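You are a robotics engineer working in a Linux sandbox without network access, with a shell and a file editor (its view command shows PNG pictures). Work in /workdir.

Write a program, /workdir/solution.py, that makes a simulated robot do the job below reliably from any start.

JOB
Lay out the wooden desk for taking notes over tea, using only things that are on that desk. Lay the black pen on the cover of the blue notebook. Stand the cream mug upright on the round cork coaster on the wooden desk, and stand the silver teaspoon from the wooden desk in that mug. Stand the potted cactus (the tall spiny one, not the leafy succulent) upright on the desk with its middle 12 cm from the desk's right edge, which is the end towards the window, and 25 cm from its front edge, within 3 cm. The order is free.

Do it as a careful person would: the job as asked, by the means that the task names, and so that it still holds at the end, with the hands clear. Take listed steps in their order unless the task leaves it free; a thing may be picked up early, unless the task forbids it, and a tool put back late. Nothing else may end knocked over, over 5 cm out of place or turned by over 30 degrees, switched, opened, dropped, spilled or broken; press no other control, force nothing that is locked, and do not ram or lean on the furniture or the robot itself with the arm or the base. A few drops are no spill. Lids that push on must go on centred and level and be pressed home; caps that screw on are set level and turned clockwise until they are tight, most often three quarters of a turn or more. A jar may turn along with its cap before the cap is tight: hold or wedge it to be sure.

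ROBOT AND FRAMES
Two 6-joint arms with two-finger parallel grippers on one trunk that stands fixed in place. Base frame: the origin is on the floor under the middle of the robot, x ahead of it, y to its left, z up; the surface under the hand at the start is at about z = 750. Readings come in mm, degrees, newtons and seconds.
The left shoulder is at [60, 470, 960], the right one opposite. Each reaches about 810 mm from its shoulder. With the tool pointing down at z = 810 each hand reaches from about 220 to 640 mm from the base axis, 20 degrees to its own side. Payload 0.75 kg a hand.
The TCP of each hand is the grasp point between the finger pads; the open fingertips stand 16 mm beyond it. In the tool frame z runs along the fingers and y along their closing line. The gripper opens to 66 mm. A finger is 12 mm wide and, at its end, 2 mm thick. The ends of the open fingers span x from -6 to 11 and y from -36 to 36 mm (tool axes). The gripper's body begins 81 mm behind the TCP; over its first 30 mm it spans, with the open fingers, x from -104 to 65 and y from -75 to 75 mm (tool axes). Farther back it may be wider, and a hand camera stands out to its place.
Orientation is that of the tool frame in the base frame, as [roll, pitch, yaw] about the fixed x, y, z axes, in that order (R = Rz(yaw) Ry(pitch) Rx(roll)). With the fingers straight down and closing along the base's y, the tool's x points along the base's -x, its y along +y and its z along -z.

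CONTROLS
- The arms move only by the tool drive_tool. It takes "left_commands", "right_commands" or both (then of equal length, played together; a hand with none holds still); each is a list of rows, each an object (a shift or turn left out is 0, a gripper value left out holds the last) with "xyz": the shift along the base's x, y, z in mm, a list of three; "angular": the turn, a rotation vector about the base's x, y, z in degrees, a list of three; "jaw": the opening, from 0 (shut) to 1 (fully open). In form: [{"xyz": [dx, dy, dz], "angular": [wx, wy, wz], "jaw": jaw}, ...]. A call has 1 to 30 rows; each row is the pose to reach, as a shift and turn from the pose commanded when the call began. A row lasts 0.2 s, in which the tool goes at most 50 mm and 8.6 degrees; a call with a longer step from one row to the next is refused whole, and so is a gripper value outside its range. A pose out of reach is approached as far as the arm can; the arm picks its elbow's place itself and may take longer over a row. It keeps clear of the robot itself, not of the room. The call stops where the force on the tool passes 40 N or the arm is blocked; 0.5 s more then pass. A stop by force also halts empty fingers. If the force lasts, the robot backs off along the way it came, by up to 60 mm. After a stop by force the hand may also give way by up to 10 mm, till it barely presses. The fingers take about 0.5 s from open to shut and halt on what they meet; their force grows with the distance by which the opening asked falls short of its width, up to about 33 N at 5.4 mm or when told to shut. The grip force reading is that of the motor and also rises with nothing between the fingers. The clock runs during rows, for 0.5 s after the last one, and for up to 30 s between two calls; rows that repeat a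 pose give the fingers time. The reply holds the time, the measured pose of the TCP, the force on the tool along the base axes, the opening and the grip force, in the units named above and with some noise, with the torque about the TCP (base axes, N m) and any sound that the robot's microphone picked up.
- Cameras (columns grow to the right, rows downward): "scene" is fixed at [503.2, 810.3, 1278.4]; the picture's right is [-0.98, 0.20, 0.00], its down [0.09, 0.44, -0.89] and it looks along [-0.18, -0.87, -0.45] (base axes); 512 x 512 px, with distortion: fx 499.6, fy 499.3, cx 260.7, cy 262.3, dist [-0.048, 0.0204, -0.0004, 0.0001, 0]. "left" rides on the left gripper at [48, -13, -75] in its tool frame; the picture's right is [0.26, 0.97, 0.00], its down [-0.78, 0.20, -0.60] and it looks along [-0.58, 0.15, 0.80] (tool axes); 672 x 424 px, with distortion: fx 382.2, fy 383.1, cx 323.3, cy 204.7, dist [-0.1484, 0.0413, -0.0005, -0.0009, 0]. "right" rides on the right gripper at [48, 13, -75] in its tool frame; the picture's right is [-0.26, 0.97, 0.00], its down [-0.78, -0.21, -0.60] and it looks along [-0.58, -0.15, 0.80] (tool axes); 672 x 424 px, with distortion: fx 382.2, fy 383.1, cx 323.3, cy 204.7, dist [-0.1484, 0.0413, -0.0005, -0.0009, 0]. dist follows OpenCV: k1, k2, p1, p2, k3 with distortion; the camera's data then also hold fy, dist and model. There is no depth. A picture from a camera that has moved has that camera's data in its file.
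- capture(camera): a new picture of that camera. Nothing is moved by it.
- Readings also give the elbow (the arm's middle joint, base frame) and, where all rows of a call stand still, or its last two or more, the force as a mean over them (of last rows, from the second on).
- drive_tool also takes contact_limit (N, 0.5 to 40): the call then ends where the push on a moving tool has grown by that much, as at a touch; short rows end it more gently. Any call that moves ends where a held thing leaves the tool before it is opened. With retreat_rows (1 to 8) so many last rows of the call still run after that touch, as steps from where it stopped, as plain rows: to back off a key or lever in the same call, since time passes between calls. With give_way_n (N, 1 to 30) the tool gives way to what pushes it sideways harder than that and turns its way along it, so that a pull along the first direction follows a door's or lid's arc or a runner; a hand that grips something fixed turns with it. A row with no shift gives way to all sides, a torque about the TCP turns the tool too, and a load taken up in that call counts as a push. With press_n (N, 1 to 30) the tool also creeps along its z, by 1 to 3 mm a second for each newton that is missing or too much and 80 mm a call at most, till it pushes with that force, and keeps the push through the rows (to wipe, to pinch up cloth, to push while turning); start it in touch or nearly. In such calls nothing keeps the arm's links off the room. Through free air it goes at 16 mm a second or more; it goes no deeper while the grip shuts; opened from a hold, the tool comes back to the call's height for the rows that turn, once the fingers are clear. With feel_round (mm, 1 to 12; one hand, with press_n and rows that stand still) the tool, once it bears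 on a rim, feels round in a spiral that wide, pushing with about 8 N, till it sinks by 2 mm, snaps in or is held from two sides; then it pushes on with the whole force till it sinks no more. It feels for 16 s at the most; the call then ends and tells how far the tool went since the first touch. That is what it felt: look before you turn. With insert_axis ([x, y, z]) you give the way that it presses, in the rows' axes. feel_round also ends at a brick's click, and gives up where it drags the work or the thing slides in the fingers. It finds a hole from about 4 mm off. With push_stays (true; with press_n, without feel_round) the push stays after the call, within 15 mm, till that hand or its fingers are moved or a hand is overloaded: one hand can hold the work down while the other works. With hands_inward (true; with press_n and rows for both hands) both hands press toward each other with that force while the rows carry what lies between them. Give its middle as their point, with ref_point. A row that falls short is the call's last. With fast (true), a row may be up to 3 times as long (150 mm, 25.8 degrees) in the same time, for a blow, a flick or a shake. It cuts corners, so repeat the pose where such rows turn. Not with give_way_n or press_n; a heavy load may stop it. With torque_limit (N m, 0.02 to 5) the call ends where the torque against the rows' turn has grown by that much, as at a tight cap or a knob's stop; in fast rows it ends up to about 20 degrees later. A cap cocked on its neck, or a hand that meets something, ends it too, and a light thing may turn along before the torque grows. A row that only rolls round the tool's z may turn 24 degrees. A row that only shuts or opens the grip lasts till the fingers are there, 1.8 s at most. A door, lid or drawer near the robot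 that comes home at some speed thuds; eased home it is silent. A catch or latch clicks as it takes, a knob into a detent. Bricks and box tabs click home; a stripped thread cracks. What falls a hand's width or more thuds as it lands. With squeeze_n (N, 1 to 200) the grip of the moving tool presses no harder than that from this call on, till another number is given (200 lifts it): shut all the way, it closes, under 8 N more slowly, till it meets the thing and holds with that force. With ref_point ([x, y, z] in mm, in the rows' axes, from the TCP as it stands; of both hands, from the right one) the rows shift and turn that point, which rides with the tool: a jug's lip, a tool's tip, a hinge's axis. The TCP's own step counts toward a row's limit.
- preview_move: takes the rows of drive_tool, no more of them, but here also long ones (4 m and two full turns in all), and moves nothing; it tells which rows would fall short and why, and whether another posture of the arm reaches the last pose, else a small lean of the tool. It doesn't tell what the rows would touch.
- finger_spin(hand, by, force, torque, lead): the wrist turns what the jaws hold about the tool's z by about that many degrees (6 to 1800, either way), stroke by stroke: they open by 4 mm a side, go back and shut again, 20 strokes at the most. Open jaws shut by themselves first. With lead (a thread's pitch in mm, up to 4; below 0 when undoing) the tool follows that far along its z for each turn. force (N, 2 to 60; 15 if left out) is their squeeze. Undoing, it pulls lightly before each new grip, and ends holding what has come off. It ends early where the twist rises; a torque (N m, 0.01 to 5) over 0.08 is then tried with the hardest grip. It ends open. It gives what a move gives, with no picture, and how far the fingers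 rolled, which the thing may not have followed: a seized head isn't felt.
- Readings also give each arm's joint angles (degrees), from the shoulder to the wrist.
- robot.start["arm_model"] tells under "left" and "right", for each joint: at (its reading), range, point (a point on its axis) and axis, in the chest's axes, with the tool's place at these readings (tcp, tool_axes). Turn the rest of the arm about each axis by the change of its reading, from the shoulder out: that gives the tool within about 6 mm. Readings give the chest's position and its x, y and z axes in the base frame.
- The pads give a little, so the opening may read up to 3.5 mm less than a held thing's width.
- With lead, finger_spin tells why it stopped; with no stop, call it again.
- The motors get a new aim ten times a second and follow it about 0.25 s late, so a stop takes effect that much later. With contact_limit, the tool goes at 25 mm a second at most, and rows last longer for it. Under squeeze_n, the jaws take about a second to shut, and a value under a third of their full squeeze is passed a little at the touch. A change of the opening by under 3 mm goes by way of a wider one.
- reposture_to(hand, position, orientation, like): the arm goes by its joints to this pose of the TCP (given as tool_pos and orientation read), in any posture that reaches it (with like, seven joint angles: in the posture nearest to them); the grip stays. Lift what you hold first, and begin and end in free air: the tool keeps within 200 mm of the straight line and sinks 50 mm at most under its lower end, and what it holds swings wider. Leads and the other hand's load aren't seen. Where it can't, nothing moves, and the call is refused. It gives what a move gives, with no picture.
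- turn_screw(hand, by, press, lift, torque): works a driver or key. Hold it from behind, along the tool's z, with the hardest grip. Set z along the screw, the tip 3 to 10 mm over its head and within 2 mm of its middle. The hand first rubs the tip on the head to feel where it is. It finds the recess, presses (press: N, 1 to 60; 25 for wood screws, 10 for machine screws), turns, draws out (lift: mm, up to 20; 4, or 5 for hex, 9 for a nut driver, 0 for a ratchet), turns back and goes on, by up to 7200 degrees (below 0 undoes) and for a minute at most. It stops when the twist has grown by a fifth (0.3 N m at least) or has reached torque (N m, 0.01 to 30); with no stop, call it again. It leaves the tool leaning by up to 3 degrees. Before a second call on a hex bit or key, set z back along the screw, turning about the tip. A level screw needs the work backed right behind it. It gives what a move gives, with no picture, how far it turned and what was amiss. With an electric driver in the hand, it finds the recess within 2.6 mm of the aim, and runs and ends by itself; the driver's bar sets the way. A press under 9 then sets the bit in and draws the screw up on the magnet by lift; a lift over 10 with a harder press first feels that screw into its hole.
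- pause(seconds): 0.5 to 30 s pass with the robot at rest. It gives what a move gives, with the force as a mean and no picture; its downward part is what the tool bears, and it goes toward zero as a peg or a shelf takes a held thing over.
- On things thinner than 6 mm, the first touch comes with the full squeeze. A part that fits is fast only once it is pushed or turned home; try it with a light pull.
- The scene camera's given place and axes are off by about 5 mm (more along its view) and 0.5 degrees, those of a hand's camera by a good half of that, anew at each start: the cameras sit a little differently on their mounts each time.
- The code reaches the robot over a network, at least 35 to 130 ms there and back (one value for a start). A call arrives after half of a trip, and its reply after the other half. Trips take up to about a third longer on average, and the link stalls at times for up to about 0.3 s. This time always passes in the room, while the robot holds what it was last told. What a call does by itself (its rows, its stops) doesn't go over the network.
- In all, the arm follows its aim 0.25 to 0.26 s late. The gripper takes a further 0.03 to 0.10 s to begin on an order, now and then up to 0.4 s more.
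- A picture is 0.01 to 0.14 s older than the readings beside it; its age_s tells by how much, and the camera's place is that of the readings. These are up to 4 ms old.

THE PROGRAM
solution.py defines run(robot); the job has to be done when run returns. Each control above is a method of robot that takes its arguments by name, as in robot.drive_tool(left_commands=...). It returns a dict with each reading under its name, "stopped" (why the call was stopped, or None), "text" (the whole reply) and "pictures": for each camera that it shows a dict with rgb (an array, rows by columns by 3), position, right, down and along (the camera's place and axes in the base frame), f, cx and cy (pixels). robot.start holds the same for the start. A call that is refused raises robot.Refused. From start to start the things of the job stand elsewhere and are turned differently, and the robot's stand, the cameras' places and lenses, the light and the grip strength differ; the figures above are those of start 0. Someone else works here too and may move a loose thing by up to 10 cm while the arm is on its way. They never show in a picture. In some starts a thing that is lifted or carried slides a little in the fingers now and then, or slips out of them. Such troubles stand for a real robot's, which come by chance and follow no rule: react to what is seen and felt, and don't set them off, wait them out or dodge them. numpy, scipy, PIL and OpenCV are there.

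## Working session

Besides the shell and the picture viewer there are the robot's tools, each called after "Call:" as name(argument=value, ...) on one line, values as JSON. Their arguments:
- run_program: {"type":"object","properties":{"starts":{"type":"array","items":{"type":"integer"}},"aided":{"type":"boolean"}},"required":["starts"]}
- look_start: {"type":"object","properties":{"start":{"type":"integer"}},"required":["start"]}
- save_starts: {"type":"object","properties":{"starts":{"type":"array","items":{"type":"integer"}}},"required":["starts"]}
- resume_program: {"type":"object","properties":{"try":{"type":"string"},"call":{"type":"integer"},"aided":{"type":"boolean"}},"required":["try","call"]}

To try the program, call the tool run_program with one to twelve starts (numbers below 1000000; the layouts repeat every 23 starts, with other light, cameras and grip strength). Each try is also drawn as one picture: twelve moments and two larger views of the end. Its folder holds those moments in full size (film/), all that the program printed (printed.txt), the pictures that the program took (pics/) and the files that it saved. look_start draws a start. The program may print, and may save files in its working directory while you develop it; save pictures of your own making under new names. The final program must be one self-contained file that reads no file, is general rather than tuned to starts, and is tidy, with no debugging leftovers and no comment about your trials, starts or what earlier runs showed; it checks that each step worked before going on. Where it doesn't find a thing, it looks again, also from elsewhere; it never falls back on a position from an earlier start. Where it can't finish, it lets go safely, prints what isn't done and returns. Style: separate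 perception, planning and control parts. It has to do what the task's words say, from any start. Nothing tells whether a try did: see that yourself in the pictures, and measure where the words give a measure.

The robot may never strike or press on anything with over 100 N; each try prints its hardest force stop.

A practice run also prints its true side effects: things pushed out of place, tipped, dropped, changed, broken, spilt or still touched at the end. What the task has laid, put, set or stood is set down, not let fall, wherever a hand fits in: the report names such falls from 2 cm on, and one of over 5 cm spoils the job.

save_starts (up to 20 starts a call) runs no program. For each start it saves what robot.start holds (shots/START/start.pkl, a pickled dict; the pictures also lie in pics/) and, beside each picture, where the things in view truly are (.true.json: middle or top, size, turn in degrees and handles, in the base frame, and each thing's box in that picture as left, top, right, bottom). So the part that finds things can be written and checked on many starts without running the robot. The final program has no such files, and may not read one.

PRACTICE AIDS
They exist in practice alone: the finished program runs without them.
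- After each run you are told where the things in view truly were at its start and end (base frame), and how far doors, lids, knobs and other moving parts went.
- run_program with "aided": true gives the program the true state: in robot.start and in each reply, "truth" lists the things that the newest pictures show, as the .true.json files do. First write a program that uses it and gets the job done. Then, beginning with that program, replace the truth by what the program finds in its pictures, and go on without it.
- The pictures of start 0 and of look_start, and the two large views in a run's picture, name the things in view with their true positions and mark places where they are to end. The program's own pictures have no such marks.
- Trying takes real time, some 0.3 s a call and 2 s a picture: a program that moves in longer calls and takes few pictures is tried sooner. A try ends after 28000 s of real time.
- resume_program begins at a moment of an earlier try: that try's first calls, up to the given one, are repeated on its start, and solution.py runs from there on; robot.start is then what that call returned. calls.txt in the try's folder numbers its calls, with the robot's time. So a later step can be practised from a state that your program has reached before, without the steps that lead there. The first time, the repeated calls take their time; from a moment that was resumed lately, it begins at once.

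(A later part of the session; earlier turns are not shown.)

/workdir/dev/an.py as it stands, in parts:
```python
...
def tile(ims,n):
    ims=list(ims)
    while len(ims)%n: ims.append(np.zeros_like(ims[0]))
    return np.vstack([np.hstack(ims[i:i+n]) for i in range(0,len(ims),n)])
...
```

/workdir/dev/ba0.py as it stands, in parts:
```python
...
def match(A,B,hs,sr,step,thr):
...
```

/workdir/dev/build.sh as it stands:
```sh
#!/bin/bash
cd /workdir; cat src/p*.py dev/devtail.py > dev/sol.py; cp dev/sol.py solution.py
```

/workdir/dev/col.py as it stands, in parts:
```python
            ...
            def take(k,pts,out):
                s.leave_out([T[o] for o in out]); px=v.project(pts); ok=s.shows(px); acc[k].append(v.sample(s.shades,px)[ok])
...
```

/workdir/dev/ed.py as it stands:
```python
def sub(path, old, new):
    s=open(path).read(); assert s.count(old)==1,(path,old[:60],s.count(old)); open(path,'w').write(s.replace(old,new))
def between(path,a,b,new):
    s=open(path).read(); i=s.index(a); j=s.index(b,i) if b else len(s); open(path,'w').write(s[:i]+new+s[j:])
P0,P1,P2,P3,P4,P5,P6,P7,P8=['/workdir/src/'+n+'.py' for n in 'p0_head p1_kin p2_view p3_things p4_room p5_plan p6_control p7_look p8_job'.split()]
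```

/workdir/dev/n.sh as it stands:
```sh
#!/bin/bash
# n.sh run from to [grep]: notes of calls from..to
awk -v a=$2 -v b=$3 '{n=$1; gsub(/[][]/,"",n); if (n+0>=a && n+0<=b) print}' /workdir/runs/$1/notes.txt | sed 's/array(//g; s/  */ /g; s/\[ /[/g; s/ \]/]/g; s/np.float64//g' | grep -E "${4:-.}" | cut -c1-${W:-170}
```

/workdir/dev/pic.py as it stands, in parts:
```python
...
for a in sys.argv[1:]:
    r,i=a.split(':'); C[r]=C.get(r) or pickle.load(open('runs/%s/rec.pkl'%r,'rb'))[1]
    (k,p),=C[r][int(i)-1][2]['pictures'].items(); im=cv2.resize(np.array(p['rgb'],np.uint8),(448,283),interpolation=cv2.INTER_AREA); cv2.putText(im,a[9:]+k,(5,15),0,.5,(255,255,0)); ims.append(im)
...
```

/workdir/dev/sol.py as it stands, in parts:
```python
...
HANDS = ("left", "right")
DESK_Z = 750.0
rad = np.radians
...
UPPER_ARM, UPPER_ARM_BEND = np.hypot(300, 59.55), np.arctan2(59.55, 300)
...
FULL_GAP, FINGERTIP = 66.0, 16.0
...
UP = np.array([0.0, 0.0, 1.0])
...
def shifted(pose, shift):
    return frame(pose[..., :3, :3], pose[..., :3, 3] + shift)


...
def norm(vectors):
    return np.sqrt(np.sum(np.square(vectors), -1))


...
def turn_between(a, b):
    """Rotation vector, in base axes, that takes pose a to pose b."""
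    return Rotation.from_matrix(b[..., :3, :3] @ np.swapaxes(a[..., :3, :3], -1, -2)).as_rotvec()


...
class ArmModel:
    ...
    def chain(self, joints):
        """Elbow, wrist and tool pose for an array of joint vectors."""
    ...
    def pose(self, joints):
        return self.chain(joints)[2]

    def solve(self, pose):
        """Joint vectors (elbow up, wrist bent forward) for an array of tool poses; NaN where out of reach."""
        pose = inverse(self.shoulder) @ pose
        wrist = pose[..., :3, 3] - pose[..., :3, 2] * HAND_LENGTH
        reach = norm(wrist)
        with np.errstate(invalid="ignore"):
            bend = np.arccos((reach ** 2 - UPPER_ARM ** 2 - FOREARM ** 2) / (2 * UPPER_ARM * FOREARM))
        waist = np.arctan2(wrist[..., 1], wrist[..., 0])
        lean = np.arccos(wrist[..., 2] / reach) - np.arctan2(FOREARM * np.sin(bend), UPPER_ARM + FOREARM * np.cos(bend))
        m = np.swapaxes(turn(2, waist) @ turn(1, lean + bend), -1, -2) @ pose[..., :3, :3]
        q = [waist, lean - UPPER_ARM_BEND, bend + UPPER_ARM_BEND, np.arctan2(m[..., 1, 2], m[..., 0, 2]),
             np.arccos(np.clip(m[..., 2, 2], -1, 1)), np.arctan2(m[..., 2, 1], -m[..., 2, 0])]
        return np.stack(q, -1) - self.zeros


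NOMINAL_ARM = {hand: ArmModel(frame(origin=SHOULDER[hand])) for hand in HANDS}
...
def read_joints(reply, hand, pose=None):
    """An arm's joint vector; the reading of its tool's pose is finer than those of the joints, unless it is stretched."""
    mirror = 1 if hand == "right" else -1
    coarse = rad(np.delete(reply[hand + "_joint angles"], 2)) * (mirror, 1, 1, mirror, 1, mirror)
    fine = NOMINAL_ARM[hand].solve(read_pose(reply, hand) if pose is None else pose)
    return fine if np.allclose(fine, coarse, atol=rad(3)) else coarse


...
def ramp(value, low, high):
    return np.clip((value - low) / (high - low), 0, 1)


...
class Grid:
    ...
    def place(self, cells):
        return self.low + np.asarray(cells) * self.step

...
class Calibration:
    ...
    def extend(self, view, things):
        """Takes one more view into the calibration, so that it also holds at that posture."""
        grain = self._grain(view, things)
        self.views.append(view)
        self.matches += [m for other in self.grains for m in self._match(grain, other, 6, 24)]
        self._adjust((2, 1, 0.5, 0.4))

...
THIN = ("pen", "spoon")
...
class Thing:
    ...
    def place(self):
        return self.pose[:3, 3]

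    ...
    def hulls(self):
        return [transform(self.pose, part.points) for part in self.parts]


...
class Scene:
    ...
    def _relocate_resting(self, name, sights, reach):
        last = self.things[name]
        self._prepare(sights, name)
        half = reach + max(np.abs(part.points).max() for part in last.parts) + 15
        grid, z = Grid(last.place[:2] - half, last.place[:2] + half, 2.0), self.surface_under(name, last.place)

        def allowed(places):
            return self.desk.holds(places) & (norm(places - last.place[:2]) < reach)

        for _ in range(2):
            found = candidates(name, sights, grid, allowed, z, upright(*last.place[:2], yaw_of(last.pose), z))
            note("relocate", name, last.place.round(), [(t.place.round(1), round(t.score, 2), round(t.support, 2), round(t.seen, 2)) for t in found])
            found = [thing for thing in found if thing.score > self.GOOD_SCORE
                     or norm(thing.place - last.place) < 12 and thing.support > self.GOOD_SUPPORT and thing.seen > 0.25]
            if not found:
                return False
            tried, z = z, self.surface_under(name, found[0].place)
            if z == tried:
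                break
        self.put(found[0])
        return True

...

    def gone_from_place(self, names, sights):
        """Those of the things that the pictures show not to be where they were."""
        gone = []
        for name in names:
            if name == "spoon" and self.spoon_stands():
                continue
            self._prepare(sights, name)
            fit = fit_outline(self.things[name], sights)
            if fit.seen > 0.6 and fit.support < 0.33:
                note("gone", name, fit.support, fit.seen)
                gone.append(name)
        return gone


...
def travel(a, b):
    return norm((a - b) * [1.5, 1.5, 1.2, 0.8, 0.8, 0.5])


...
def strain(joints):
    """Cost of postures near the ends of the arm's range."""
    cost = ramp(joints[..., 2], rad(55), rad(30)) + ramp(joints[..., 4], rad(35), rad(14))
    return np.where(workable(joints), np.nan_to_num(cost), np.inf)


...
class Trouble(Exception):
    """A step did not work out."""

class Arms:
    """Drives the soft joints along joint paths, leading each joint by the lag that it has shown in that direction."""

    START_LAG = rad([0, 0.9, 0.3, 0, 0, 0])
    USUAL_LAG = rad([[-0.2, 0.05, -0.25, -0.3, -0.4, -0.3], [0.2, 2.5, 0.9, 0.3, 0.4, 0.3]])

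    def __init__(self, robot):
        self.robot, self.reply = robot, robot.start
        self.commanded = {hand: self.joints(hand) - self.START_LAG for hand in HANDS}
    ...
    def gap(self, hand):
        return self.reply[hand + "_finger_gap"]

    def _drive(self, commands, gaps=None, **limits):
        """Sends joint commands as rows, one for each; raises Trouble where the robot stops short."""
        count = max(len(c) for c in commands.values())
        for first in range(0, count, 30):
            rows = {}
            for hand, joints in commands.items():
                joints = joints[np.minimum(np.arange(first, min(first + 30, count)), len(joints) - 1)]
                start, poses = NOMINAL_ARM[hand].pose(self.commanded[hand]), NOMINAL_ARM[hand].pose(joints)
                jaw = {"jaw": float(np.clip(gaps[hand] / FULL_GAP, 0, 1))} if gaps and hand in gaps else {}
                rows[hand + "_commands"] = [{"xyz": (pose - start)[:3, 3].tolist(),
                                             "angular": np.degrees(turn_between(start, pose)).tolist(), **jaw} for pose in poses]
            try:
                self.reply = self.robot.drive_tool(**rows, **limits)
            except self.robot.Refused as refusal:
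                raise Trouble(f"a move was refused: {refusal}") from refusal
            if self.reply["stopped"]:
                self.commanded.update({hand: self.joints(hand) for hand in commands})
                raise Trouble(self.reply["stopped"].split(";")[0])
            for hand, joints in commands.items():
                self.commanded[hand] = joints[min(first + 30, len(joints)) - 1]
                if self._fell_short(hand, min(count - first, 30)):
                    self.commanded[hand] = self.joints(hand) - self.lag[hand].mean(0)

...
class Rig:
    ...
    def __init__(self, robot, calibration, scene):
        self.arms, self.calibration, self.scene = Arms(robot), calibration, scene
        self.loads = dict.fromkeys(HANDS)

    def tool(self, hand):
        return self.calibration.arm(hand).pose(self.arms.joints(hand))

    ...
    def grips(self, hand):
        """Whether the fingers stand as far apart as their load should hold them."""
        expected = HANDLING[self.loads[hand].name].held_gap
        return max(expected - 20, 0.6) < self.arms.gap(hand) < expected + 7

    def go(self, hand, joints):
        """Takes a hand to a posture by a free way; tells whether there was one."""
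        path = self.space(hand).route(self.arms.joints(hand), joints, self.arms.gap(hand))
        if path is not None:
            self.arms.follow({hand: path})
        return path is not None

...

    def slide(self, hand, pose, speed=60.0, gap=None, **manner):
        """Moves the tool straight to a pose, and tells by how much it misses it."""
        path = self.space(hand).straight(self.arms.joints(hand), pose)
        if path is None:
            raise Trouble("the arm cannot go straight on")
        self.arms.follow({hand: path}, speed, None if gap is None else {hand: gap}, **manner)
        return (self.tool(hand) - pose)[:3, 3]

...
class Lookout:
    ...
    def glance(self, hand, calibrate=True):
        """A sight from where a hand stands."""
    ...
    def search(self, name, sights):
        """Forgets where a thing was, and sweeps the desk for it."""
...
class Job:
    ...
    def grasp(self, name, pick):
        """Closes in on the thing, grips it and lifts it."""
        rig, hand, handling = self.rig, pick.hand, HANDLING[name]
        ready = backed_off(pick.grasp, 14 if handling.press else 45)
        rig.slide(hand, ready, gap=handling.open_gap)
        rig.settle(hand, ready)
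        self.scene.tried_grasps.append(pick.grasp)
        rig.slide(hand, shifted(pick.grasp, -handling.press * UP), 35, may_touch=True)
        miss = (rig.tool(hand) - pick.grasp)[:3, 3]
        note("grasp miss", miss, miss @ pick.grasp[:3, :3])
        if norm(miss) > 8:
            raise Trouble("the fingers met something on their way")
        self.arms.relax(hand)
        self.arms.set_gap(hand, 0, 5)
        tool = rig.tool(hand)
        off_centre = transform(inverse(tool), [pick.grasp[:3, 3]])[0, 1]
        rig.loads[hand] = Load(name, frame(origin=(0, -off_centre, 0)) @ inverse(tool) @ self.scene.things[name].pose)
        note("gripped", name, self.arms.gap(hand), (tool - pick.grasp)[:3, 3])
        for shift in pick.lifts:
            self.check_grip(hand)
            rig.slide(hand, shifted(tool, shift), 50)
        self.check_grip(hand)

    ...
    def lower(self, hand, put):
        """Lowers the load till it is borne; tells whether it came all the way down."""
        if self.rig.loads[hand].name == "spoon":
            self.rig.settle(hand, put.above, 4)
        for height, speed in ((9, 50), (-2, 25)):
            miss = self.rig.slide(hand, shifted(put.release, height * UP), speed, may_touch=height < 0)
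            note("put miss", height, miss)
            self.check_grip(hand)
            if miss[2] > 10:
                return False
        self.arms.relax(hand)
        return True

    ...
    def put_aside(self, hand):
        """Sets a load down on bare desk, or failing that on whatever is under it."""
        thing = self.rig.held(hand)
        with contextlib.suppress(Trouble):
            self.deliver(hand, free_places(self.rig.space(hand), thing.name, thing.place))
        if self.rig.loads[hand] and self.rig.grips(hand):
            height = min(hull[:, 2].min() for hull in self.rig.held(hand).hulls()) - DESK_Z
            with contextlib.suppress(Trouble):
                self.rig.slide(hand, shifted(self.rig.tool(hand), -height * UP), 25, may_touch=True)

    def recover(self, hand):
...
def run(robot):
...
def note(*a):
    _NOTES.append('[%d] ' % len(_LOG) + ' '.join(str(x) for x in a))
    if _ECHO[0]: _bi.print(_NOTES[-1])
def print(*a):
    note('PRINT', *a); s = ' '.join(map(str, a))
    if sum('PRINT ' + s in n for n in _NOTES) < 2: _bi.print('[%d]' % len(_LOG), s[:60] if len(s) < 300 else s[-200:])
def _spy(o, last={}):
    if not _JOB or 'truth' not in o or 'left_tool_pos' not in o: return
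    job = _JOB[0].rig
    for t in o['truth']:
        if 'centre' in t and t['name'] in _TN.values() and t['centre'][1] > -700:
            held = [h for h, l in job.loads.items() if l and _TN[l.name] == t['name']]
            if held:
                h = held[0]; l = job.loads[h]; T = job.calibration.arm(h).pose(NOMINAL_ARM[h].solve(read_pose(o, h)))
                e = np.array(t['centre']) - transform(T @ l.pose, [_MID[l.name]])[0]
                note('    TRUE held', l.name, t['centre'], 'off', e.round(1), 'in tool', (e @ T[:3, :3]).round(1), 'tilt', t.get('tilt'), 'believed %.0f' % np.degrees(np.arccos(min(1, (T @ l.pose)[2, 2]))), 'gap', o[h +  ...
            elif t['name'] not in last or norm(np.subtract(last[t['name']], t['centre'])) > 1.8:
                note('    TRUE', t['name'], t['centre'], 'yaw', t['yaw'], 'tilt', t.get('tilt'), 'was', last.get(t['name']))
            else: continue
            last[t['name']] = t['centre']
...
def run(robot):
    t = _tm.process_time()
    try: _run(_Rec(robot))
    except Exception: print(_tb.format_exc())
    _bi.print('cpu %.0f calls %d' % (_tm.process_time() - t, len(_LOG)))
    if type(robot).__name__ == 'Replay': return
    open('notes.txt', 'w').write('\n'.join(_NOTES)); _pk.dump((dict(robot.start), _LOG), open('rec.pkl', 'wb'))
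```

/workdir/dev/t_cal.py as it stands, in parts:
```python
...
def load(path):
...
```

```bash
cd /workdir && cat > dev/lagfit.py <<'E'
import sys; sys.path.insert(0,'dev')
from sol import *
import pickle,glob; from builtins import print
R=[]
for d in sorted(glob.glob('runs/0*/notes.txt')):
    d=d[:-10]; st,log=pickle.load(open(d+'/rec.pkl','rb')); N=open(d+'/notes.txt').read().split('\n'); bad={h:1e9 for h in HANDS}
    for i,(n,k,o) in enumerate(log):
        for h in HANDS:
            if n=='drive_tool' and not isinstance(o,str) and h+'_commands' in k and (o['stopped'] or 'out of reach' in o['text']): bad[h]=min(bad[h],i+1)
    touch={int(l[1:l.index(']')]) for l in N if 'grasp miss' in l or 'put miss' in l}
    held={int(l[1:l.index(']')]):l.split()[3] for l in N if 'TRUE held' in l}
    for l in N:
        m=re.match(r'\[(\d+)\]\s+moved (\w+) miss \[(.*?)\] run \[(.*?)\] lag \[(.*?)\]',l)
        if not m: continue
        i,h=int(m[1]),m[2]; o=log[i-1][2]
        if i>=bad[h] or i in touch: continue
        ld={'mug':1,'cactus':2}.get(held.get(i),0)*(o[h+'_finger_gap']<60)
        R.append(np.r_[read_joints(o,h),np.array(m[4].split(),float),np.array(m[5].split(),float),norm(np.array(o[h+'_force'])),ld,hash(d+h)%1000,np.array(m[3].split(),float)])
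R=np.array(R); np.save('/tmp/lag.npy',R); print(R.shape)
E
python dev/lagfit.py; cat > /tmp/b.py <<'E'
import sys; sys.path.insert(0,'dev')
from sol import *
from builtins import print
R=np.load('/tmp/lag.npy'); q,run,lag,F,ld=R[:,:6],R[:,6:12],R[:,12:18],R[:,18],R[:,19]
for a,b in zip((30,45,50,55,60,70,80,100),(45,50,55,60,70,80,100,180)):
    for L in (0,1,2):
        s=(np.degrees(q[:,2])>a)&(np.degrees(q[:,2])<=b)&(ld==L)
        if s.any(): print(a,b,'load',L,s.sum(),np.percentile(F[s],[50,90,100]).round(),end=' | ')
    print()
A=NOMINAL_ARM['right']; e,w,T=A.chain(q); out=np.c_[np.cos(q[:,0]),np.sin(q[:,0]),0*F]
l1,l2,l3=np.sin(q[:,1]+UPPER_ARM_BEND),np.sin(q[:,1]+q[:,2]),np.sum(T[:,:3,2]*out,1)
for j in range(6):
  for dr in (1,-1):
    s=(run[:,j]==dr); X=np.c_[np.ones(len(F)),l1,l2,l3,(ld==1),(ld==2)] if j!=4 else np.c_[np.ones(len(F)),l3,ld==1,ld==2]
    c=np.linalg.lstsq(X[s],lag[s,j],rcond=None)[0]; r=lag[s,j]-X[s]@c; print(j,dr,s.sum(),c,'sd %.2f -> %.2f mad %.2f'%(lag[s,j].std(),r.std(),np.median(abs(r))))
print('miss',np.percentile(abs(R[:,21:24]),[50,90,99],axis=0))
E
python /tmp/b.py
```

```text
(1000, 24)
30 45 load 0 9 [26. 30. 31.] | 30 45 load 1 2 [15. 16. 16.] | 
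45 50 load 0 17 [16. 30. 31.] | 45 50 load 1 1 [30. 30. 30.] | 45 50 load 2 4 [24. 31. 31.] | 
50 55 load 0 34 [24. 30. 32.] | 50 55 load 1 7 [13. 18. 23.] | 
55 60 load 0 71 [15. 27. 35.] | 55 60 load 1 23 [17. 26. 28.] | 55 60 load 2 2 [18. 20. 20.] | 
60 70 load 0 165 [16. 24. 29.] | 60 70 load 1 5 [24. 28. 28.] | 
70 80 load 0 149 [10. 20. 24.] | 70 80 load 1 29 [20. 25. 26.] | 70 80 load 2 6 [14. 19. 21.] | 
80 100 load 0 185 [12. 18. 21.] | 80 100 load 1 1 [23. 23. 23.] | 80 100 load 2 4 [20. 21. 21.] | 
100 180 load 0 277 [14. 16. 18.] | 100 180 load 2 9 [17. 19. 19.] | 
0 1 436 [-0.15 -0.03  0.02 -0.03 -0.05  0.08] sd 0.19 -> 0.19 mad 0.10
0 -1 418 [ 0.25 -0.05 -0.1   0.1   0.04  0.06] sd 0.16 -> 0.16 mad 0.10
1 1 471 [-0.41  0.51  0.48  0.04  0.3   0.17] sd 0.35 -> 0.31 mad 0.20
1 -1 496 [1.04 1.28 0.62 0.29 0.74 0.45] sd 0.72 -> 0.39 mad 0.22
2 1 538 [-0.48  0.03  0.43 -0.2   0.14 -0.17] sd 0.38 -> 0.37 mad 0.23
2 -1 436 [ 0.05 -0.19  0.8  -0.16  0.06  0.06] sd 0.44 -> 0.43 mad 0.26
3 1 376 [-0.39 -0.1   0.26 -0.19  0.15 -0.35] sd 0.32 -> 0.31 mad 0.21
3 -1 423 [ 0.43 -0.09 -0.29  0.01 -0.04 -0.51] sd 0.34 -> 0.32 mad 0.18
4 1 440 [-0.2   0.44  0.12 -0.11] sd 0.41 -> 0.39 mad 0.26
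4 -1 492 [ 0.22  0.46  0.02 -0.36] sd 0.39 -> 0.37 mad 0.23
5 1 391 [-0.62  0.04  0.37 -0.02  0.1   0.37] sd 0.34 -> 0.33 mad 0.20
5 -1 402 [ 0.36 -0.02 -0.16  0.29 -0.02  0.03] sd 0.32 -> 0.31 mad 0.18
miss [[ 1.    0.91  1.88]
 [ 2.67  2.52  6.1 ]
 [ 5.19  5.04 13.02]]
```

```bash
cd /workdir && W=200 dev/n.sh 013_start20 109 137 'TRUE|put miss|in grip|stands|PRINT' | head -40; echo; W=200 dev/n.sh 013_start20 216 276 'put miss|in grip|stands|PRINT|pick|plan|gripped|halfway' ; W=200 dev/n.sh 013_start20 240 250 'TRUE'
```

```text
[109] TRUE held mug [588.0, -50.0, 810.0] off [-1.7 2.7 2.4] in tool [-1.9 3.1 -1.6] tilt 4 believed 3 gap 8.1
[111] TRUE held mug [588.0, -50.0, 810.0] off [-1.5 2.3 2.6] in tool [-1.9 2.7 -1.9] tilt 4 believed 3 gap 8.1
[112] in grip [(0.64, 0.85, 0, 2), (0.64, 0.85, 0, 2), (0.66, 0.82, 4, 4), (0.63, 0.83, 1, 1), (0.63, 0.87, 1, 3)]
[113] TRUE held mug [589.0, -49.0, 823.0] off [-0.7 2.9 3.8] in tool [-3.4 2.5 -2.4] tilt 4 believed 3 gap 8.1
[114] TRUE held mug [598.0, -43.0, 825.0] off [-1.5 3.4 4.7] in tool [-3.9 3.4 -3.1] tilt 2 believed 2 gap 8.1
[114] put miss 9 [4.5 6.25 13.07]
[115] TRUE held mug [600.0, -49.0, 839.0] off [-1.3 3.5 4.8] in tool [-4.1 3.3 -3.] tilt 2 believed 1 gap 8.1
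[117] TRUE held mug [600.0, -50.0, 840.0] off [-1.5 2.6 4.6] in tool [-3.3 2.8 -3.4] tilt 2 believed 1 gap 8.1
[118] in grip [(0.59, 0.75, 2, 5), (0.59, 0.75, 2, 5), (0.61, 0.73, 2, 4), (0.61, 0.76, 2, 5), (0.55, 0.79, 3, 6)]
[119] TRUE held mug [599.0, -45.0, 837.0] off [-1. 2.1 -0.1] in tool [-0.6 2.3 0.4] tilt 0 believed 2 gap 8.1
[120] TRUE held mug [598.0, -44.0, 824.0] off [-1.1 2.2 -0.2] in tool [-0.5 2.4 0.4] tilt 1 believed 2 gap 8.1
[120] put miss 9 [4.2 6.48 16.84]
[121] TRUE held mug [594.0, -46.0, 831.0] off [-0.9 2.3 0.1] in tool [-0.9 2.3 0.3] tilt 1 believed 1 gap 8.1
[123] TRUE held mug [594.0, -46.0, 833.0] off [-1.2 1.8 0.7] in tool [-0.8 2.1 -0.4] tilt 0 believed 1 gap 8.1
[124] in grip [(0.62, 0.76, 2, 1), (0.62, 0.76, 2, 1), (0.62, 0.75, 2, 2), (0.59, 0.78, 1, 1), (0.58, 0.78, 2, 1)]
[125] TRUE held mug [597.0, -44.0, 837.0] off [-1.8 2.2 0.6] in tool [-0.7 2.8 -0.5] tilt 2 believed 2 gap 8.1
[126] TRUE held mug [594.0, -45.0, 819.0] off [-2.1 1.6 0.8] in tool [-0.3 2.6 -1.] tilt 2 believed 2 gap 8.1
[126] put miss 9 [1.79 6.5 10.89]
[127] TRUE held mug [594.0, -46.0, 834.0] off [-1.8 1.7 0.8] in tool [-0.5 2.4 -0.9] tilt 2 believed 1 gap 8.1
[129] TRUE held mug [595.0, -45.0, 836.0] off [-1.2 2.3 1.4] in tool [-1.6 2.4 -0.8] tilt 2 believed 1 gap 8.1
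[130] in grip [(0.58, 0.73, 2, 1), (0.58, 0.73, 2, 1), (0.58, 0.71, 2, 2), (0.57, 0.74, 3, 2), (0.55, 0.72, 1, 1)]
[131] TRUE held mug [597.0, -46.0, 834.0] off [-1.4 2.3 1.] in tool [-1.1 2.5 -0.6] tilt 0 believed 1 gap 8.1
[132] TRUE held mug [596.0, -46.0, 820.0] off [-1.3 1.9 1.2] in tool [-1.1 2.2 -0.9] tilt 1 believed 2 gap 8.1
[132] put miss 9 [2.65 4.97 11.4]
[133] TRUE held mug [594.0, -48.0, 831.0] off [-1.5 1.4 0.7] in tool [-0.4 2. -0.7] tilt 1 believed 1 gap 8.1
[134] TRUE held mug [595.0, -40.0, 809.0] off [-1.5 1.6 1.] in tool [-0.7 2.2 -0.8] tilt 2 believed 3 gap 8.1
[135] TRUE mug [593.0, -36.0, 797.0] yaw 85.0 tilt 0 was [595.0, -40.0, 809.0]

[220] in grip [(0.78, 0.86, 3, 13), (0.78, 0.86, 3, 13), (0.82, 0.86, 3, 13), (0.76, 0.9, 3, 13), (0.57, 0.91, 3, 14)]
[227] plan mug ('right', 2.86)
[231] pick right tilt 40.0 [-27.33 -24.67 84.35] 2.8
[240] gripped mug 9.3 [-4.72 0.39 -4.74]
[246] in grip [(0.69, 0.68, 11, 12), (0.69, 0.68, 11, 12), (0.7, 0.71, 12, 13), (0.69, 0.72, 11, 13), (0.69, 0.68, 11, 12)]
[248] put miss 9 [-0.53 -1.19 -1.98]
[249] put miss -2 [3.85 4.77 20.99]
[253] in grip [(0.78, 0.69, 0, 1), (0.78, 0.69, 0, 1), (0.79, 0.68, 1, 0), (0.78, 0.69, 1, 1), (0.78, 0.68, 1, 1)]
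[255] put miss 9 [0.97 2.87 14.85]
[259] in grip [(0.76, 0.7, 1, 2), (0.76, 0.7, 1, 2), (0.77, 0.71, 0, 2), (0.76, 0.71, 1, 2), (0.74, 0.71, 1, 1)]
[261] put miss 9 [2.38 2.52 16.4]
[265] in grip [(0.78, 0.67, 1, 2), (0.78, 0.67, 1, 2), (0.79, 0.62, 2, 2), (0.78, 0.66, 2, 2), (0.78, 0.66, 0, 1)]
[267] put miss 9 [3.37 2.96 20.36]
[271] in grip [(0.77, 0.68, 1, 1), (0.77, 0.68, 1, 1), (0.77, 0.7, 1, 1), (0.77, 0.68, 2, 2), (0.77, 0.68, 2, 1)]
[273] put miss 9 [1.74 2.74 16.87]
[274] PRINT mug: it does not come to rest in its place
[240] TRUE mug [607.0, -23.0, 799.0] yaw 67.0 tilt 2 was [610.0, -21.0, 798.0]
[241] TRUE held mug [613.0, -23.0, 801.0] off [-1.8 0. -0.8] in tool [1.9 0.3 -0.5] tilt 6 believed 1 gap 8.1
[242] TRUE held mug [616.0, -20.0, 819.0] off [1.7 1.5 -0.4] in tool [-1.2 1.2 1.5] tilt 8 believed 0 gap 7.2
[243] TRUE held mug [457.0, -127.0, 839.0] off [-3.9 -4.6 -0.] in tool [-1.5 -5.7 1.5] tilt 11 believed 2 gap 6.9
[245] TRUE held mug [456.0, -127.0, 840.0] off [-3.7 -4.2 -0.2] in tool [-1.2 -5.3 1.5] tilt 11 believed 2 gap 6.9
[247] TRUE held mug [452.0, -131.0, 841.0] off [-6.8 -0.3 -0.] in tool [1.1 -6.7 -0.5] tilt 2 believed 2 gap 6.9
[248] TRUE held mug [454.0, -132.0, 809.0] off [-6.5 -0.7 -0.3] in tool [0.9 -6.5 -0.1] tilt 2 believed 2 gap 6.9
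[249] TRUE held mug [459.0, -125.0, 823.0] off [-6.7 -1.1 0.1] in tool [0.3 -6.7 -0.4] tilt 1 believed 0 gap 6.9
[250] TRUE held mug [459.0, -123.0, 849.0] off [-6.3 -1.5 -0.1] in tool [0.1 -6.5 -0.] tilt 1 believed 0 gap 6.9
```

```bash
cd /workdir && W=180 dev/n.sh 013_start20 300 430 'put miss|stands|PRINT|pick|plan|gripped|halfway|grasp miss|REACH' | sed 's/run .* lag/lag/' | head -40;  W=180 dev/n.sh 013_start20 170 180 | sed 's/run .* lag/lag/' | tail -12
```

```text
[305] put miss 9 [0.94 3.86 19.66]
[312] plan spoon ('right', 7.28)
[312] halfway ('right', 3.79, [297.5, -229.8]))
[317] pick right tilt 40.0 [-30.43 -0. 17.98] 2.8
[324] grasp miss [-5.83 -1.04 6.96] [-8.23 3.33 -2.19]
[324] PRINT spoon: the fingers met something on their way
[329] plan spoon ('right', 7.82)
[329] halfway ('right', 2.45, [296.05, -179.62]))
[332] pick right tilt 20.0 [-28.31 -0. 18.08] 2.5
[339] grasp miss [-7.3 -3.14 6.25] [-7.26 5.78 -4.01]
[339] PRINT spoon: the fingers met something on their way
[344] plan spoon ('right', 8.25)
[344] halfway ('right', 2.93, [293.94, -178.4]))
[347] pick right tilt 10.0 [-17.28 0. 17.3] 2.9
[354] grasp miss [-6.41 -5.43 5.9] [-4.78 7.49 -5.15]
[354] PRINT spoon: the fingers met something on their way
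[359] plan spoon ('right', 8.12)
[359] halfway ('right', 3.04, [294.65, -182.12]))
[362] pick right tilt 0.0 [-0.65 0. 16.] 3.0
[369] grasp miss [-6.05 -4.56 7.91] [-3.59 6.68 -7.91]
[369] PRINT spoon: the fingers met something on their way
[374] plan spoon ('right', 8.14)
[374] halfway ('right', 3.06, [294.89, -183.18]))
[377] pick right tilt 30.0 [-33.33 0. 18.31] 3.1
[384] grasp miss [-5.77 -2.95 7.31] [-7.14 5.08 -4.32]
[384] PRINT spoon: the fingers met something on their way
[389] plan spoon ('right', 8.18)
[389] halfway ('right', 3.16, [294.76, -183.13]))
[393] pick right tilt 20.0 [-21.92 0. 15.75] 2.8
[400] grasp miss [7.18 -2.97 10.16] [-3.82 0.25 -12.2]
[400] PRINT spoon: the fingers met something on their way
[405] plan spoon ('right', 8.54)
[405] halfway ('right', 3.24, [295.55, -233.26]))
[408] pick right tilt 20.0 [-29.92 -0. 15.75] 3.2
[415] grasp miss [8.71 -3.22 9.71] [-5.38 0.71 -12.3]
[415] PRINT spoon: the fingers met something on their way
[428] PRINT Not done: the mug does not stand on the coaster
[428] PRINT Not done: the teaspoon does not stand in the mug
[173] moved right miss [8.18 -8.83 7.75] lag [-0.27 -0.52 -1.39 1.51 0.1 -0.53] F [2.4, 3.7, 5.9] 
[173] pick right tilt 30.0 [-33.05 -15.76 82.39] 2.1
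[174] confirm mug [1.5 -0.5 0.] -0.0 0.9 0.34
[175] moved right miss [4.15 3.56 2.61] lag [-0.61 -0.5 -0.68 1.48 -0.06 -0.72] F [-19.2, -16.7, 0.6] 
[176] moved right miss [2.35 1.06 1.91] lag [-0.59 -0.3 -1.25 1.44 -0.1 -0.97] F [-21.7, -18.4, -0.4] 
[177] moved right miss [3.25 3.26 26.11] lag [-0.48 2.47 -1.92 1.42 0.09 -0.81] F [21.0, 17.5, -3.2] 
[178] moved right miss [-1.45 -0.94 -0.29] lag [-0.23 -0.84 -1.06 1.35 -0.25 -0.84] F [3.5, 2.8, 6.5] 
[179] moved right miss [0.65 -0.14 -2.49] lag [-0.29 -0.37 -1.07 1.43 0.2 -0.83] F [-17.2, -12.6, 1.2] 
[180] moved right miss [-4.28 8.17 -0.23] lag [-0.19 -0.14 -1.29 1.39 0.22 -0.44] F [-24.8, -18.9, 1.1] 
[180] grasp miss [-4.33 7.81 -0.71] [3. 8.39 -0.91]
[180] TRACE 
[180] PRINT mug: the fingers met something on their way
```

```bash
cd /workdir && f() { W=170 dev/n.sh $1 $2 $3 | sed 's/run .* lag/lag/' | grep -v TRACE; echo; }; f 013_start1 36 46; f 013_start1 107 116; f 013_start6 98 107
```

```text
[36] relocate pen [272. 83. 750.] [([271.4, 83.4, 750.]), 0.7, 0.84, 1.0), ([263.3, 97.2, 750.]), 0.59, 0.77, 0.92), ([280.2, 69.9, 750.]), 0.53, 0.71, 1.0), ([271.5, 83.
[37] moved left miss [-0.48 -3.19 0.26] lag [-0.02 0.43 -0.45 0.05 0.47 -0.09] F [1.8, -2.8, 5.1] 
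[37] pick left tilt 0.0 [-0.65 0. 16.] 0.9
[38] confirm pen [-2.5 5.4 0.] -0.3 0.87 0.65
[39] TRUE pen [221.0, 160.0, 755.0] yaw -59.0 tilt 0 was [271.0, 84.0, 755.0]
[39] moved left miss [-2.22 0.62 0.93] lag [-0.25 -0.03 0.21 0.01 0.02 0.04] F [1.4, -3.0, 5.6] 
[40] moved left miss [-0.92 5.02 -2.87] lag [-0.07 0.02 0.83 0.05 -0.24 0.46] F [-7.5, 12.0, 3.3] 
[41] moved left miss [-0.82 0.52 -0.57] lag [0.2 0.19 0.54 0.03 0.31 0.2] F [-3.9, 9.8, 3.5] 
[42] moved left miss [-0.46 -0.14 2.14] lag [-0.16 -0.05 -0.2 0.05 0.97 0.18] F [-2.2, 1.9, 12.6] 
[42] grasp miss [-0.46 -0.13 0.17] [0.13 -0.46 -0.17]
[44] gripped pen 0.0 [-0.86 -0.23 0.18]
[44] PRINT pen: the fingers do not hold it
[46] moved left miss [-1.64 3.17 -8.91] lag [-0.02 2.46 0.48 0.04 0.01 0.12] F [1.1, 0.1, -8.9] 

[107] relocate spoon [225. -156. 750.] [([224.6, -156.1, 750.]), 0.64, 0.82, 1.0), ([224.6, -155.7, 750.]), 0.41, 0.82, 1.0), ([225.9, -149.7, 750.]), 0.36, 0.7, 1.0), ([
[108] moved right miss [-2.79 3.33 -0.94] lag [0.1 0.43 -0.1 -0.01 0.11 -0.14] F [1.5, 2.2, 4.6] 
[108] pick right tilt 23.0 [-50.08 2.23 16.45] 4.6
[109] confirm spoon [0.5 -0.8 0.] 0.4 0.89 0.36
[110] moved right miss [-0.36 -0.59 -0.96] lag [-0.14 0.41 0.19 0.38 -0.19 -0.13] F [1.2, 2.4, 3.7] 
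[111] moved right miss [0.24 0.71 0.54] lag [-0.11 0.61 0.57 0.31 -0.37 -0.12] F [-6.2, -10.3, 2.9] 
[112] moved right miss [3.07 1.97 4.25] lag [-0.26 0.35 -0.78 0.11 0.8 0.01] F [5.6, 8.1, 15.6] 
[112] grasp miss [3.16 2.03 1.79] [-1.8 -2.13 -3.08]
[114] gripped spoon 0.0 [4.79 3.27 3.9]
[114] PRINT spoon: the fingers do not hold it
[115] TRUE held spoon [225.0, -155.0, 757.0] off [-3.2 1.9 1.] in tool [-0.9 3.7 -0.6] tilt 0 believed 0 gap 0.0

[98] moved right miss [1.67 -0.49 -1.18] lag [-0.14 0.74 -0.62 -0.13 0.59 0.17] F [4.2, 5.6, 5.5] 
[98] pick right tilt 12.0 [-44.65 2.48 16.69] 5.6
[99] confirm spoon [0.5 -6.2 0.] 0.9 0.88 0.36
[100] moved right miss [-0.54 -1.04 -0.77] lag [-0.15 0.62 -0.2 -0.07 0.34 0.08] F [3.3, 5.8, 4.6] 
[101] moved right miss [0.16 1.06 1.63] lag [-0.15 0.61 0.53 -0.05 -0. -0.14] F [-10.3, -21.4, 2.7] 
[102] moved right miss [-0.44 0.86 -0.47] lag [-0.13 0.76 -0.36 0.08 0.32 -0.13] F [2.1, 2.6, 6.1] 
[103] moved right miss [1.07 -0.73 4.3] lag [-0.31 -0.02 -0.03 0.08 0.47 -0.17] F [5.0, 4.7, 12.8] 
[103] grasp miss [1.09 -0.74 1.83] [0.77 -0.66 -2.01]
[105] gripped spoon 0.0 [0.59 0.05 2.43]
[105] PRINT spoon: the fingers do not hold it
[106] TRUE held spoon [226.0, -37.0, 757.0] off [-4.8 -4.5 0.5] in tool [4.4 4.9 0.5] tilt 13 believed 0 gap 0.0
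```

```bash
cd /workdir && cat >> /tmp/b.py <<'E'
print()
for j in (1,2,4):
  for dr in (1,-1):
    s=(run[:,j]==dr); X=np.c_[np.ones(len(F)),l1+l2,ld>0]
    c=np.linalg.lstsq(X[s],lag[s,j],rcond=None)[0]; r=lag[s,j]-X[s]@c; print(j,dr,s.sum(),c,'sd %.2f -> %.2f mad %.2f'%(lag[s,j].std(),r.std(),np.median(abs(r))))
E
python /tmp/b.py | tail -6
cat > /tmp/e.py <<'E'
import sys; sys.path.insert(0,'dev')
from ed import *
between(P6,"class Arms:","REST = ",'''class ForceStop(Trouble):
    """The robot ended a move because of its force reading."""


class Arms:
    """Drives the soft joints along joint paths, leading each joint by the lag that it has shown in that direction."""

    START_LAG = rad([0, 0.9, 0.3, 0, 0, 0])
    USUAL_LAG = rad([[-0.2, -0.4, -0.15, -0.3, -0.1, -0.3], [0.2, 0.45, 0.6, 0.3, 0.35, 0.3]])
    SAG = rad([[0, 0.5, 0, 0, 0, 0], [0, 1.3, 0, 0, 0, 0]])
    LEEWAY = rad([0.4, 0.9, 0.9, 0.8, 0.9, 0.8])

    def __init__(self, robot, loads):
        self.robot, self.reply, self.loads = robot, robot.start, loads
        self.commanded = {hand: self.joints(hand) - self.START_LAG for hand in HANDS}
        self.extra_lag = {hand: np.zeros((2, 6)) for hand in HANDS}

    def joints(self, hand):
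        return read_joints(self.reply, hand)

    def gap(self, hand):
        return self.reply[hand + "_finger_gap"]

    def _lags(self, hand, joints):
        """How far the joints stay from their aims at a posture, when they run up and when they run down."""
        burden = 0.45 if self.loads[hand] and self.loads[hand].name not in THIN else 0.0
        outreach = np.sin(joints[1] + UPPER_ARM_BEND) + np.sin(joints[1] + joints[2])
        return self.USUAL_LAG + self.SAG * (outreach + burden) + self.extra_lag[hand]

    def _resting_aim(self, hand):
        return self.joints(hand) - self._lags(hand, self.joints(hand)).mean(0)

    def _fell_short(self, hand, row):
        """Whether the last reply says that the pose of a row was out of a hand's reach."""
        remark = re.search(hand + r" hand out of reach[^:]*: row ([\\d, ]+)", self.reply["text"])
        return bool(remark) and str(row) in re.findall(r"\\d+", remark[1])

    def _drive(self, commands, gap=None):
        """Sends joint commands as rows, one for each; raises Trouble where the robot stops short."""
        count = max(len(joints) for joints in commands.values())
        jaw = {} if gap is None else {"jaw": gap / FULL_GAP}
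        for first in range(0, count, 30):
            indices = np.arange(first, min(first + 30, count))
            batch, rows = {hand: joints.take(indices, 0, mode="clip") for hand, joints in commands.items()}, {}
            for hand, joints in batch.items():
                start, poses = NOMINAL_ARM[hand].pose(self.commanded[hand]), NOMINAL_ARM[hand].pose(joints)
                rows[hand + "_commands"] = [{"xyz": (pose - start)[:3, 3].tolist(),
                                             "angular": np.degrees(turn_between(start, pose)).tolist(), **jaw} for pose in poses]
            try:
                self.reply = self.robot.drive_tool(**rows)
            except self.robot.Refused as refusal:
                raise Trouble(f"a move was refused: {refusal}") from refusal
            stop = self.reply["stopped"]
            for hand, joints in batch.items():
                self.commanded[hand] = self._resting_aim(hand) if stop or self._fell_short(hand, len(joints)) else joints[-1]
            if stop:
                raise (ForceStop if "force" in stop else Trouble)(stop.split(";")[0])

    def _commands(self, hand, path, speed):
        """Joint commands, one a row, that take the arm along a path, and the way each joint runs at its end."""
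        now = self.joints(hand)
        path = np.vstack([now, path])
        poses = NOMINAL_ARM[hand].pose(path)
        steps = np.max([norm(np.diff(poses[:, :3, 3], axis=0)) / (0.2 * speed), norm(turn_between(poses[:-1], poses[1:])) / rad(7),
                        np.abs(np.diff(path, axis=0)).max(1) / rad(4 + 5 * ramp(path[1:, 2], rad(45), rad(75)))], 0)
        clock = np.r_[0, np.cumsum(steps + 1e-9)]
        paces = np.ones(int(np.ceil(clock[-1])) + 1)
        paces[[0, -1]] = 0.5
        stops = np.stack([np.interp(np.cumsum(paces) / paces.sum() * clock[-1], clock, joint) for joint in path.T], -1)
        commands, turning_point, running = [self.commanded[hand]], now, np.zeros(6)
        for stop in stops:
            moved = np.abs(stop - turning_point) > rad([0.06, 0.06, 0.08, 0.25, 0.2, 0.4])
            running = np.where(moved, np.sign(stop - turning_point), running)
            turning_point = np.where(moved, stop, turning_point)
            command = np.where(running == 0, commands[0], stop - np.where(running > 0, *self._lags(hand, stop)))
            before, after = NOMINAL_ARM[hand].pose(np.array([commands[-1], command]))
            pieces = int(max(norm((after - before)[:3, 3]) / 47, norm(turn_between(before, after)) / rad(8.2))) + 1
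            commands.extend(np.linspace(commands[-1], command, pieces + 1)[1:])
        return np.array(commands[1:] + commands[-1:]), running

    def _learn(self, hand, running):
        """Takes note of the lags after a free move; what goes beyond their leeway is put down to the aim itself."""
        joints, ways = self.joints(hand), [running > 0, running < 0]
        surprise = np.where(ways, joints - self.commanded[hand] - self._lags(hand, joints), 0)
        self.extra_lag[hand] = np.clip(self.extra_lag[hand] + surprise, -self.LEEWAY, self.LEEWAY)
        self.commanded[hand] = np.select(ways, joints - self._lags(hand, joints), self.commanded[hand])

    def follow(self, paths, speed=200.0, gap=None, may_touch=False, resumptions=3):
        """Moves one arm or both along joint paths.

        The friction of a nearly straight arm can read as force enough to stop it in free air; it then goes on slowly.
        """
        plans = {hand: self._commands(hand, path, speed) for hand, path in paths.items()}
        try:
            self._drive({hand: commands for hand, (commands, _) in plans.items()}, gap)
        except ForceStop:
            note("FORCE STOP", [np.degrees(self.joints(hand)[2]).round() for hand in paths])
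            if not resumptions or min(self.joints(hand)[2] for hand in paths) > rad(68):
                raise
            rest = {hand: path[np.argmin(travel(path, self.joints(hand))):] for hand, path in paths.items()}
            return self.follow(rest, min(speed, 60), gap, may_touch, 0 if may_touch else resumptions - 1)
        for hand, (_, running) in plans.items():
            note("  moved", hand, "miss", (NOMINAL_ARM[hand].pose(self.joints(hand)) - NOMINAL_ARM[hand].pose(paths[hand][-1]))[:3, 3], "run", running.astype(int), "lag", np.degrees(self.joints(hand) - self.commanded[hand]), "F", self.reply[hand + "_force"], "REACH" * ("out of reach" in self.reply["text"]))
            if not may_touch:
                self._learn(hand, running)

    def set_gap(self, hand, gap, rows=3):
        """Moves the fingers; a stop by force halts them and eases the arm, so they then get a second go."""
        try:
            self._drive({hand: np.tile(self.commanded[hand], (rows, 1))}, gap)
        except ForceStop:
            self._drive({hand: np.tile(self.commanded[hand], (rows, 1))}, gap)

    def relax(self, hand):
        """Aims the joints at where they are, so that the arm neither presses nor creeps."""
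        with contextlib.suppress(ForceStop):
            self._drive({hand: np.linspace(self.commanded[hand], self._resting_aim(hand), 3)[1:]})


''')
sub(P6,'''        self.arms, self.calibration, self.scene = Arms(robot), calibration, scene
        self.loads = dict.fromkeys(HANDS)
''','''        self.loads = dict.fromkeys(HANDS)
        self.arms, self.calibration, self.scene = Arms(robot, self.loads), calibration, scene
''')
sub(P6,"gap=None, **manner):","gap=None, may_touch=False):")
sub(P6,"None if gap is None else {hand: gap}, **manner)","gap, may_touch)")
sub(P5,"cost = ramp(joints[..., 2], rad(55), rad(30)) +","cost = 1.5 * ramp(joints[..., 2], rad(65), rad(30)) +")
sub(P8,'''        self.scene.tried_grasps.append(pick.grasp)
''','''        if self.scene.gone_from_place([name], [self.lookout.glance(hand, calibrate=False)], 0.12):
            raise Trouble("it has been moved")
        self.scene.tried_grasps.append(pick.grasp)
''')
sub(P8,'''        if norm(miss) > 8:
            raise Trouble("the fingers met something on their way")
        self.arms.relax(hand)
''','''        if miss @ pick.grasp[:3, 2] < -8 or norm(miss) > 11:
            raise Trouble("the fingers met something on their way")
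        if not handling.press:
            self.arms.relax(hand)
''')
sub(P4,'''    def gone_from_place(self, names, sights):
        """Those of the things that the pictures show not to be where they were."""''','''    def gone_from_place(self, names, sights, in_view=0.6):
        """Those of the things that are not where they were, though the pictures show this much of that place."""''')
sub(P4,'''            if fit.seen > 0.6 and fit.support < 0.33:
                note("gone", name, fit.support, fit.seen)
''','''            note("still there?", name, in_view, round(fit.support, 2), round(fit.seen, 2), fit.place - self.things[name].place)
            if fit.seen > in_view and fit.support < 0.33:
''')
sub(P8,'''        if self.rig.loads[hand] and self.rig.grips(hand):
            height = min(hull[:, 2].min() for hull in self.rig.held(hand).hulls()) - DESK_Z
            with contextlib.suppress(Trouble):
                self.rig.slide(hand, shifted(self.rig.tool(hand), -height * UP), 25, may_touch=True)
''','''        for _ in range(2):
            if self.rig.loads[hand] and self.rig.grips(hand):
                height = min(hull[:, 2].min() for hull in self.rig.held(hand).hulls()) - DESK_Z
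                with contextlib.suppress(Trouble):
                    self.rig.slide(hand, shifted(self.rig.tool(hand), -height * UP), 25, may_touch=True)
''')
E
python /tmp/e.py; dev/build.sh; python dev/t10.py 2>&1 | cut -c1-220
```

```text
1 1 471 [-0.45  0.52  0.28] sd 0.35 -> 0.31 mad 0.20
1 -1 496 [0.38 1.33 0.7 ] sd 0.72 -> 0.40 mad 0.22
2 1 538 [-0.11  0.03 -0.08] sd 0.38 -> 0.38 mad 0.23
2 -1 436 [ 0.82 -0.11  0.04] sd 0.44 -> 0.44 mad 0.27
4 1 440 [-0.39  0.14  0.09] sd 0.41 -> 0.40 mad 0.26
4 -1 492 [ 0.15  0.09 -0.1 ] sd 0.39 -> 0.39 mad 0.25
 0 pen l 2.0 t 0/ 0  -2  | mug l 2.3 t30/30  81  | spoon r 2.9 t20/50 -42  | cactus r 2.3 t58/58  32  0.8s
 1 pen l 1.4 t 0/ 0  -2  | mug l 1.5 t20/20  80  | spoon r 5.3 t23/51 -42  | cactus r 3.1 t58/58  32  1.0s
 2 pen l 1.6 t 0/ 0  -2  | mug r 2.1 t30/30  81  | spoon r 3.1 t20/50 -34  | cactus r 2.3 t58/58  32  1.0s
 3 pen l 2.0 t10/10   3  | mug l 4.0 t40/40  83  | spoon r 3.1 t20/50 -33  | cactus r 2.5 t58/57  32  0.7s
 4 pen l 2.9 t 0/ 0  32  | mug l 4.3 t40/40  82  | spoon r 3.0 t30/40 -34  | cactus r 1.7 t50/50  32  1.0s
 5 pen l 2.1 t 0/ 0  -2* | mug l 4.8 t40/40  83  | spoon r 4.7 t 0/70 -38  | cactus r 1.7 t50/50  32  0.9s
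 6 pen l 1.6 t 0/ 0  -2  | mug l 2.8 t30/30  81  | spoon l 6.4 t16/60 -33  | cactus r 1.9 t50/50  32  0.9s
 7 pen l 3.3 t12/12  -2* | mug r 1.8 t20/20  80  | spoon [direct None via ('r', 5.9, array([ 368.00, -285.00]), array([ 30.00,   0.00,  30.00]))]r 2.9 t30/40 -34  | cactus r 1.6 t50/50  32  12.6s
 8 pen l 1.2 t 0/ 0  -2  | mug l 3.8 t30/30  81  | spoon l 3.5 t10/60 -33  | cactus r 2.9 t50/50  32  0.8s
 9 pen r 3.6 t12/12   2  | mug r 2.1 t30/30  81  | spoon r 3.7 t 0/70 -38  | cactus r 2.1 t50/50  32* 1.0s
10 pen r 2.3 t20/20  -2  | mug r 2.2 t30/30  81  | spoon r 3.1 t30/40 -33  | cactus r 2.5 t58/58  32  0.8s
11 pen l 1.7 t 0/ 0   2  | mug l 5.4 t40/40  82  | spoon r 3.3 t20/50 -34  | cactus r 1.9 t50/50  32  0.8s
12 pen l 3.0 t16/16   3  | mug r 2.1 t30/30  81  | spoon r 3.0 t30/40 -34  | cactus r 3.5 t50/50  32  0.8s
13 pen l 1.9 t10/10  -2  | mug r 2.9 t30/30  81  | spoon l 3.8 t10/60 -33  | cactus r 2.4 t58/58  32  0.9s
14 pen l 2.4 t20/20  -2  | mug r 3.2 t40/40  82  | spoon r 2.8 t30/40 -34  | cactus r 2.3 t58/58  32  0.8s
15 pen l 2.5 t20/20   3  | mug l 4.2 t40/40  83  | spoon r 4.3 t10/80 -46  | cactus r 3.6 t58/58  32  0.8s
16 pen l 3.0 t30/30  -3  | mug r 3.1 t30/30  81  | spoon r 3.7 t 0/70 -34  | cactus r 1.6 t50/50  32  1.1s
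17 pen l 3.2 t16/16   2  | mug l 3.2 t40/40  83  | spoon r 3.5 t10/60 -34  | cactus r 1.7 t50/50  32  1.0s
18 pen l 1.3 t 0/ 0  -2  | mug l 4.3 t40/40  82  | spoon r 3.6 t 0/70 -42  | cactus r 1.7 t50/50  32  0.9s
19 pen l 2.7 t12/12  -2  | mug l 2.0 t20/20  80  | spoon [direct None via ('r', 3.6, array([ 329.00, -131.00]), array([ 30.00,   0.00,  30.00]))]r 2.9 t30/40 -34  | cactus r 2.2 t58/58  32  16.2s
20 pen l 2.8 t 0/ 0   2  | mug r 2.1 t20/20  80  | spoon [direct 8.3 via ('r', 2.9, array([ 346.00, -229.00]), array([ 15.00,   0.00,  30.00]))]r 3.2 t20/50 -34  | cactus r 1.7 t50/50  32  14.4s
21 pen l 2.0 t10/10  -3  | mug l 3.7 t40/40  83  | spoon r 3.5 t10/60 -41  | cactus r 2.0 t50/50  32  0.8s
22 pen l 4.2 t40/40   2  | mug l 2.7 t30/30  81  | spoon r 3.6 t30/40 -34  | cactus r 1.8 t50/50  32  0.9s
```

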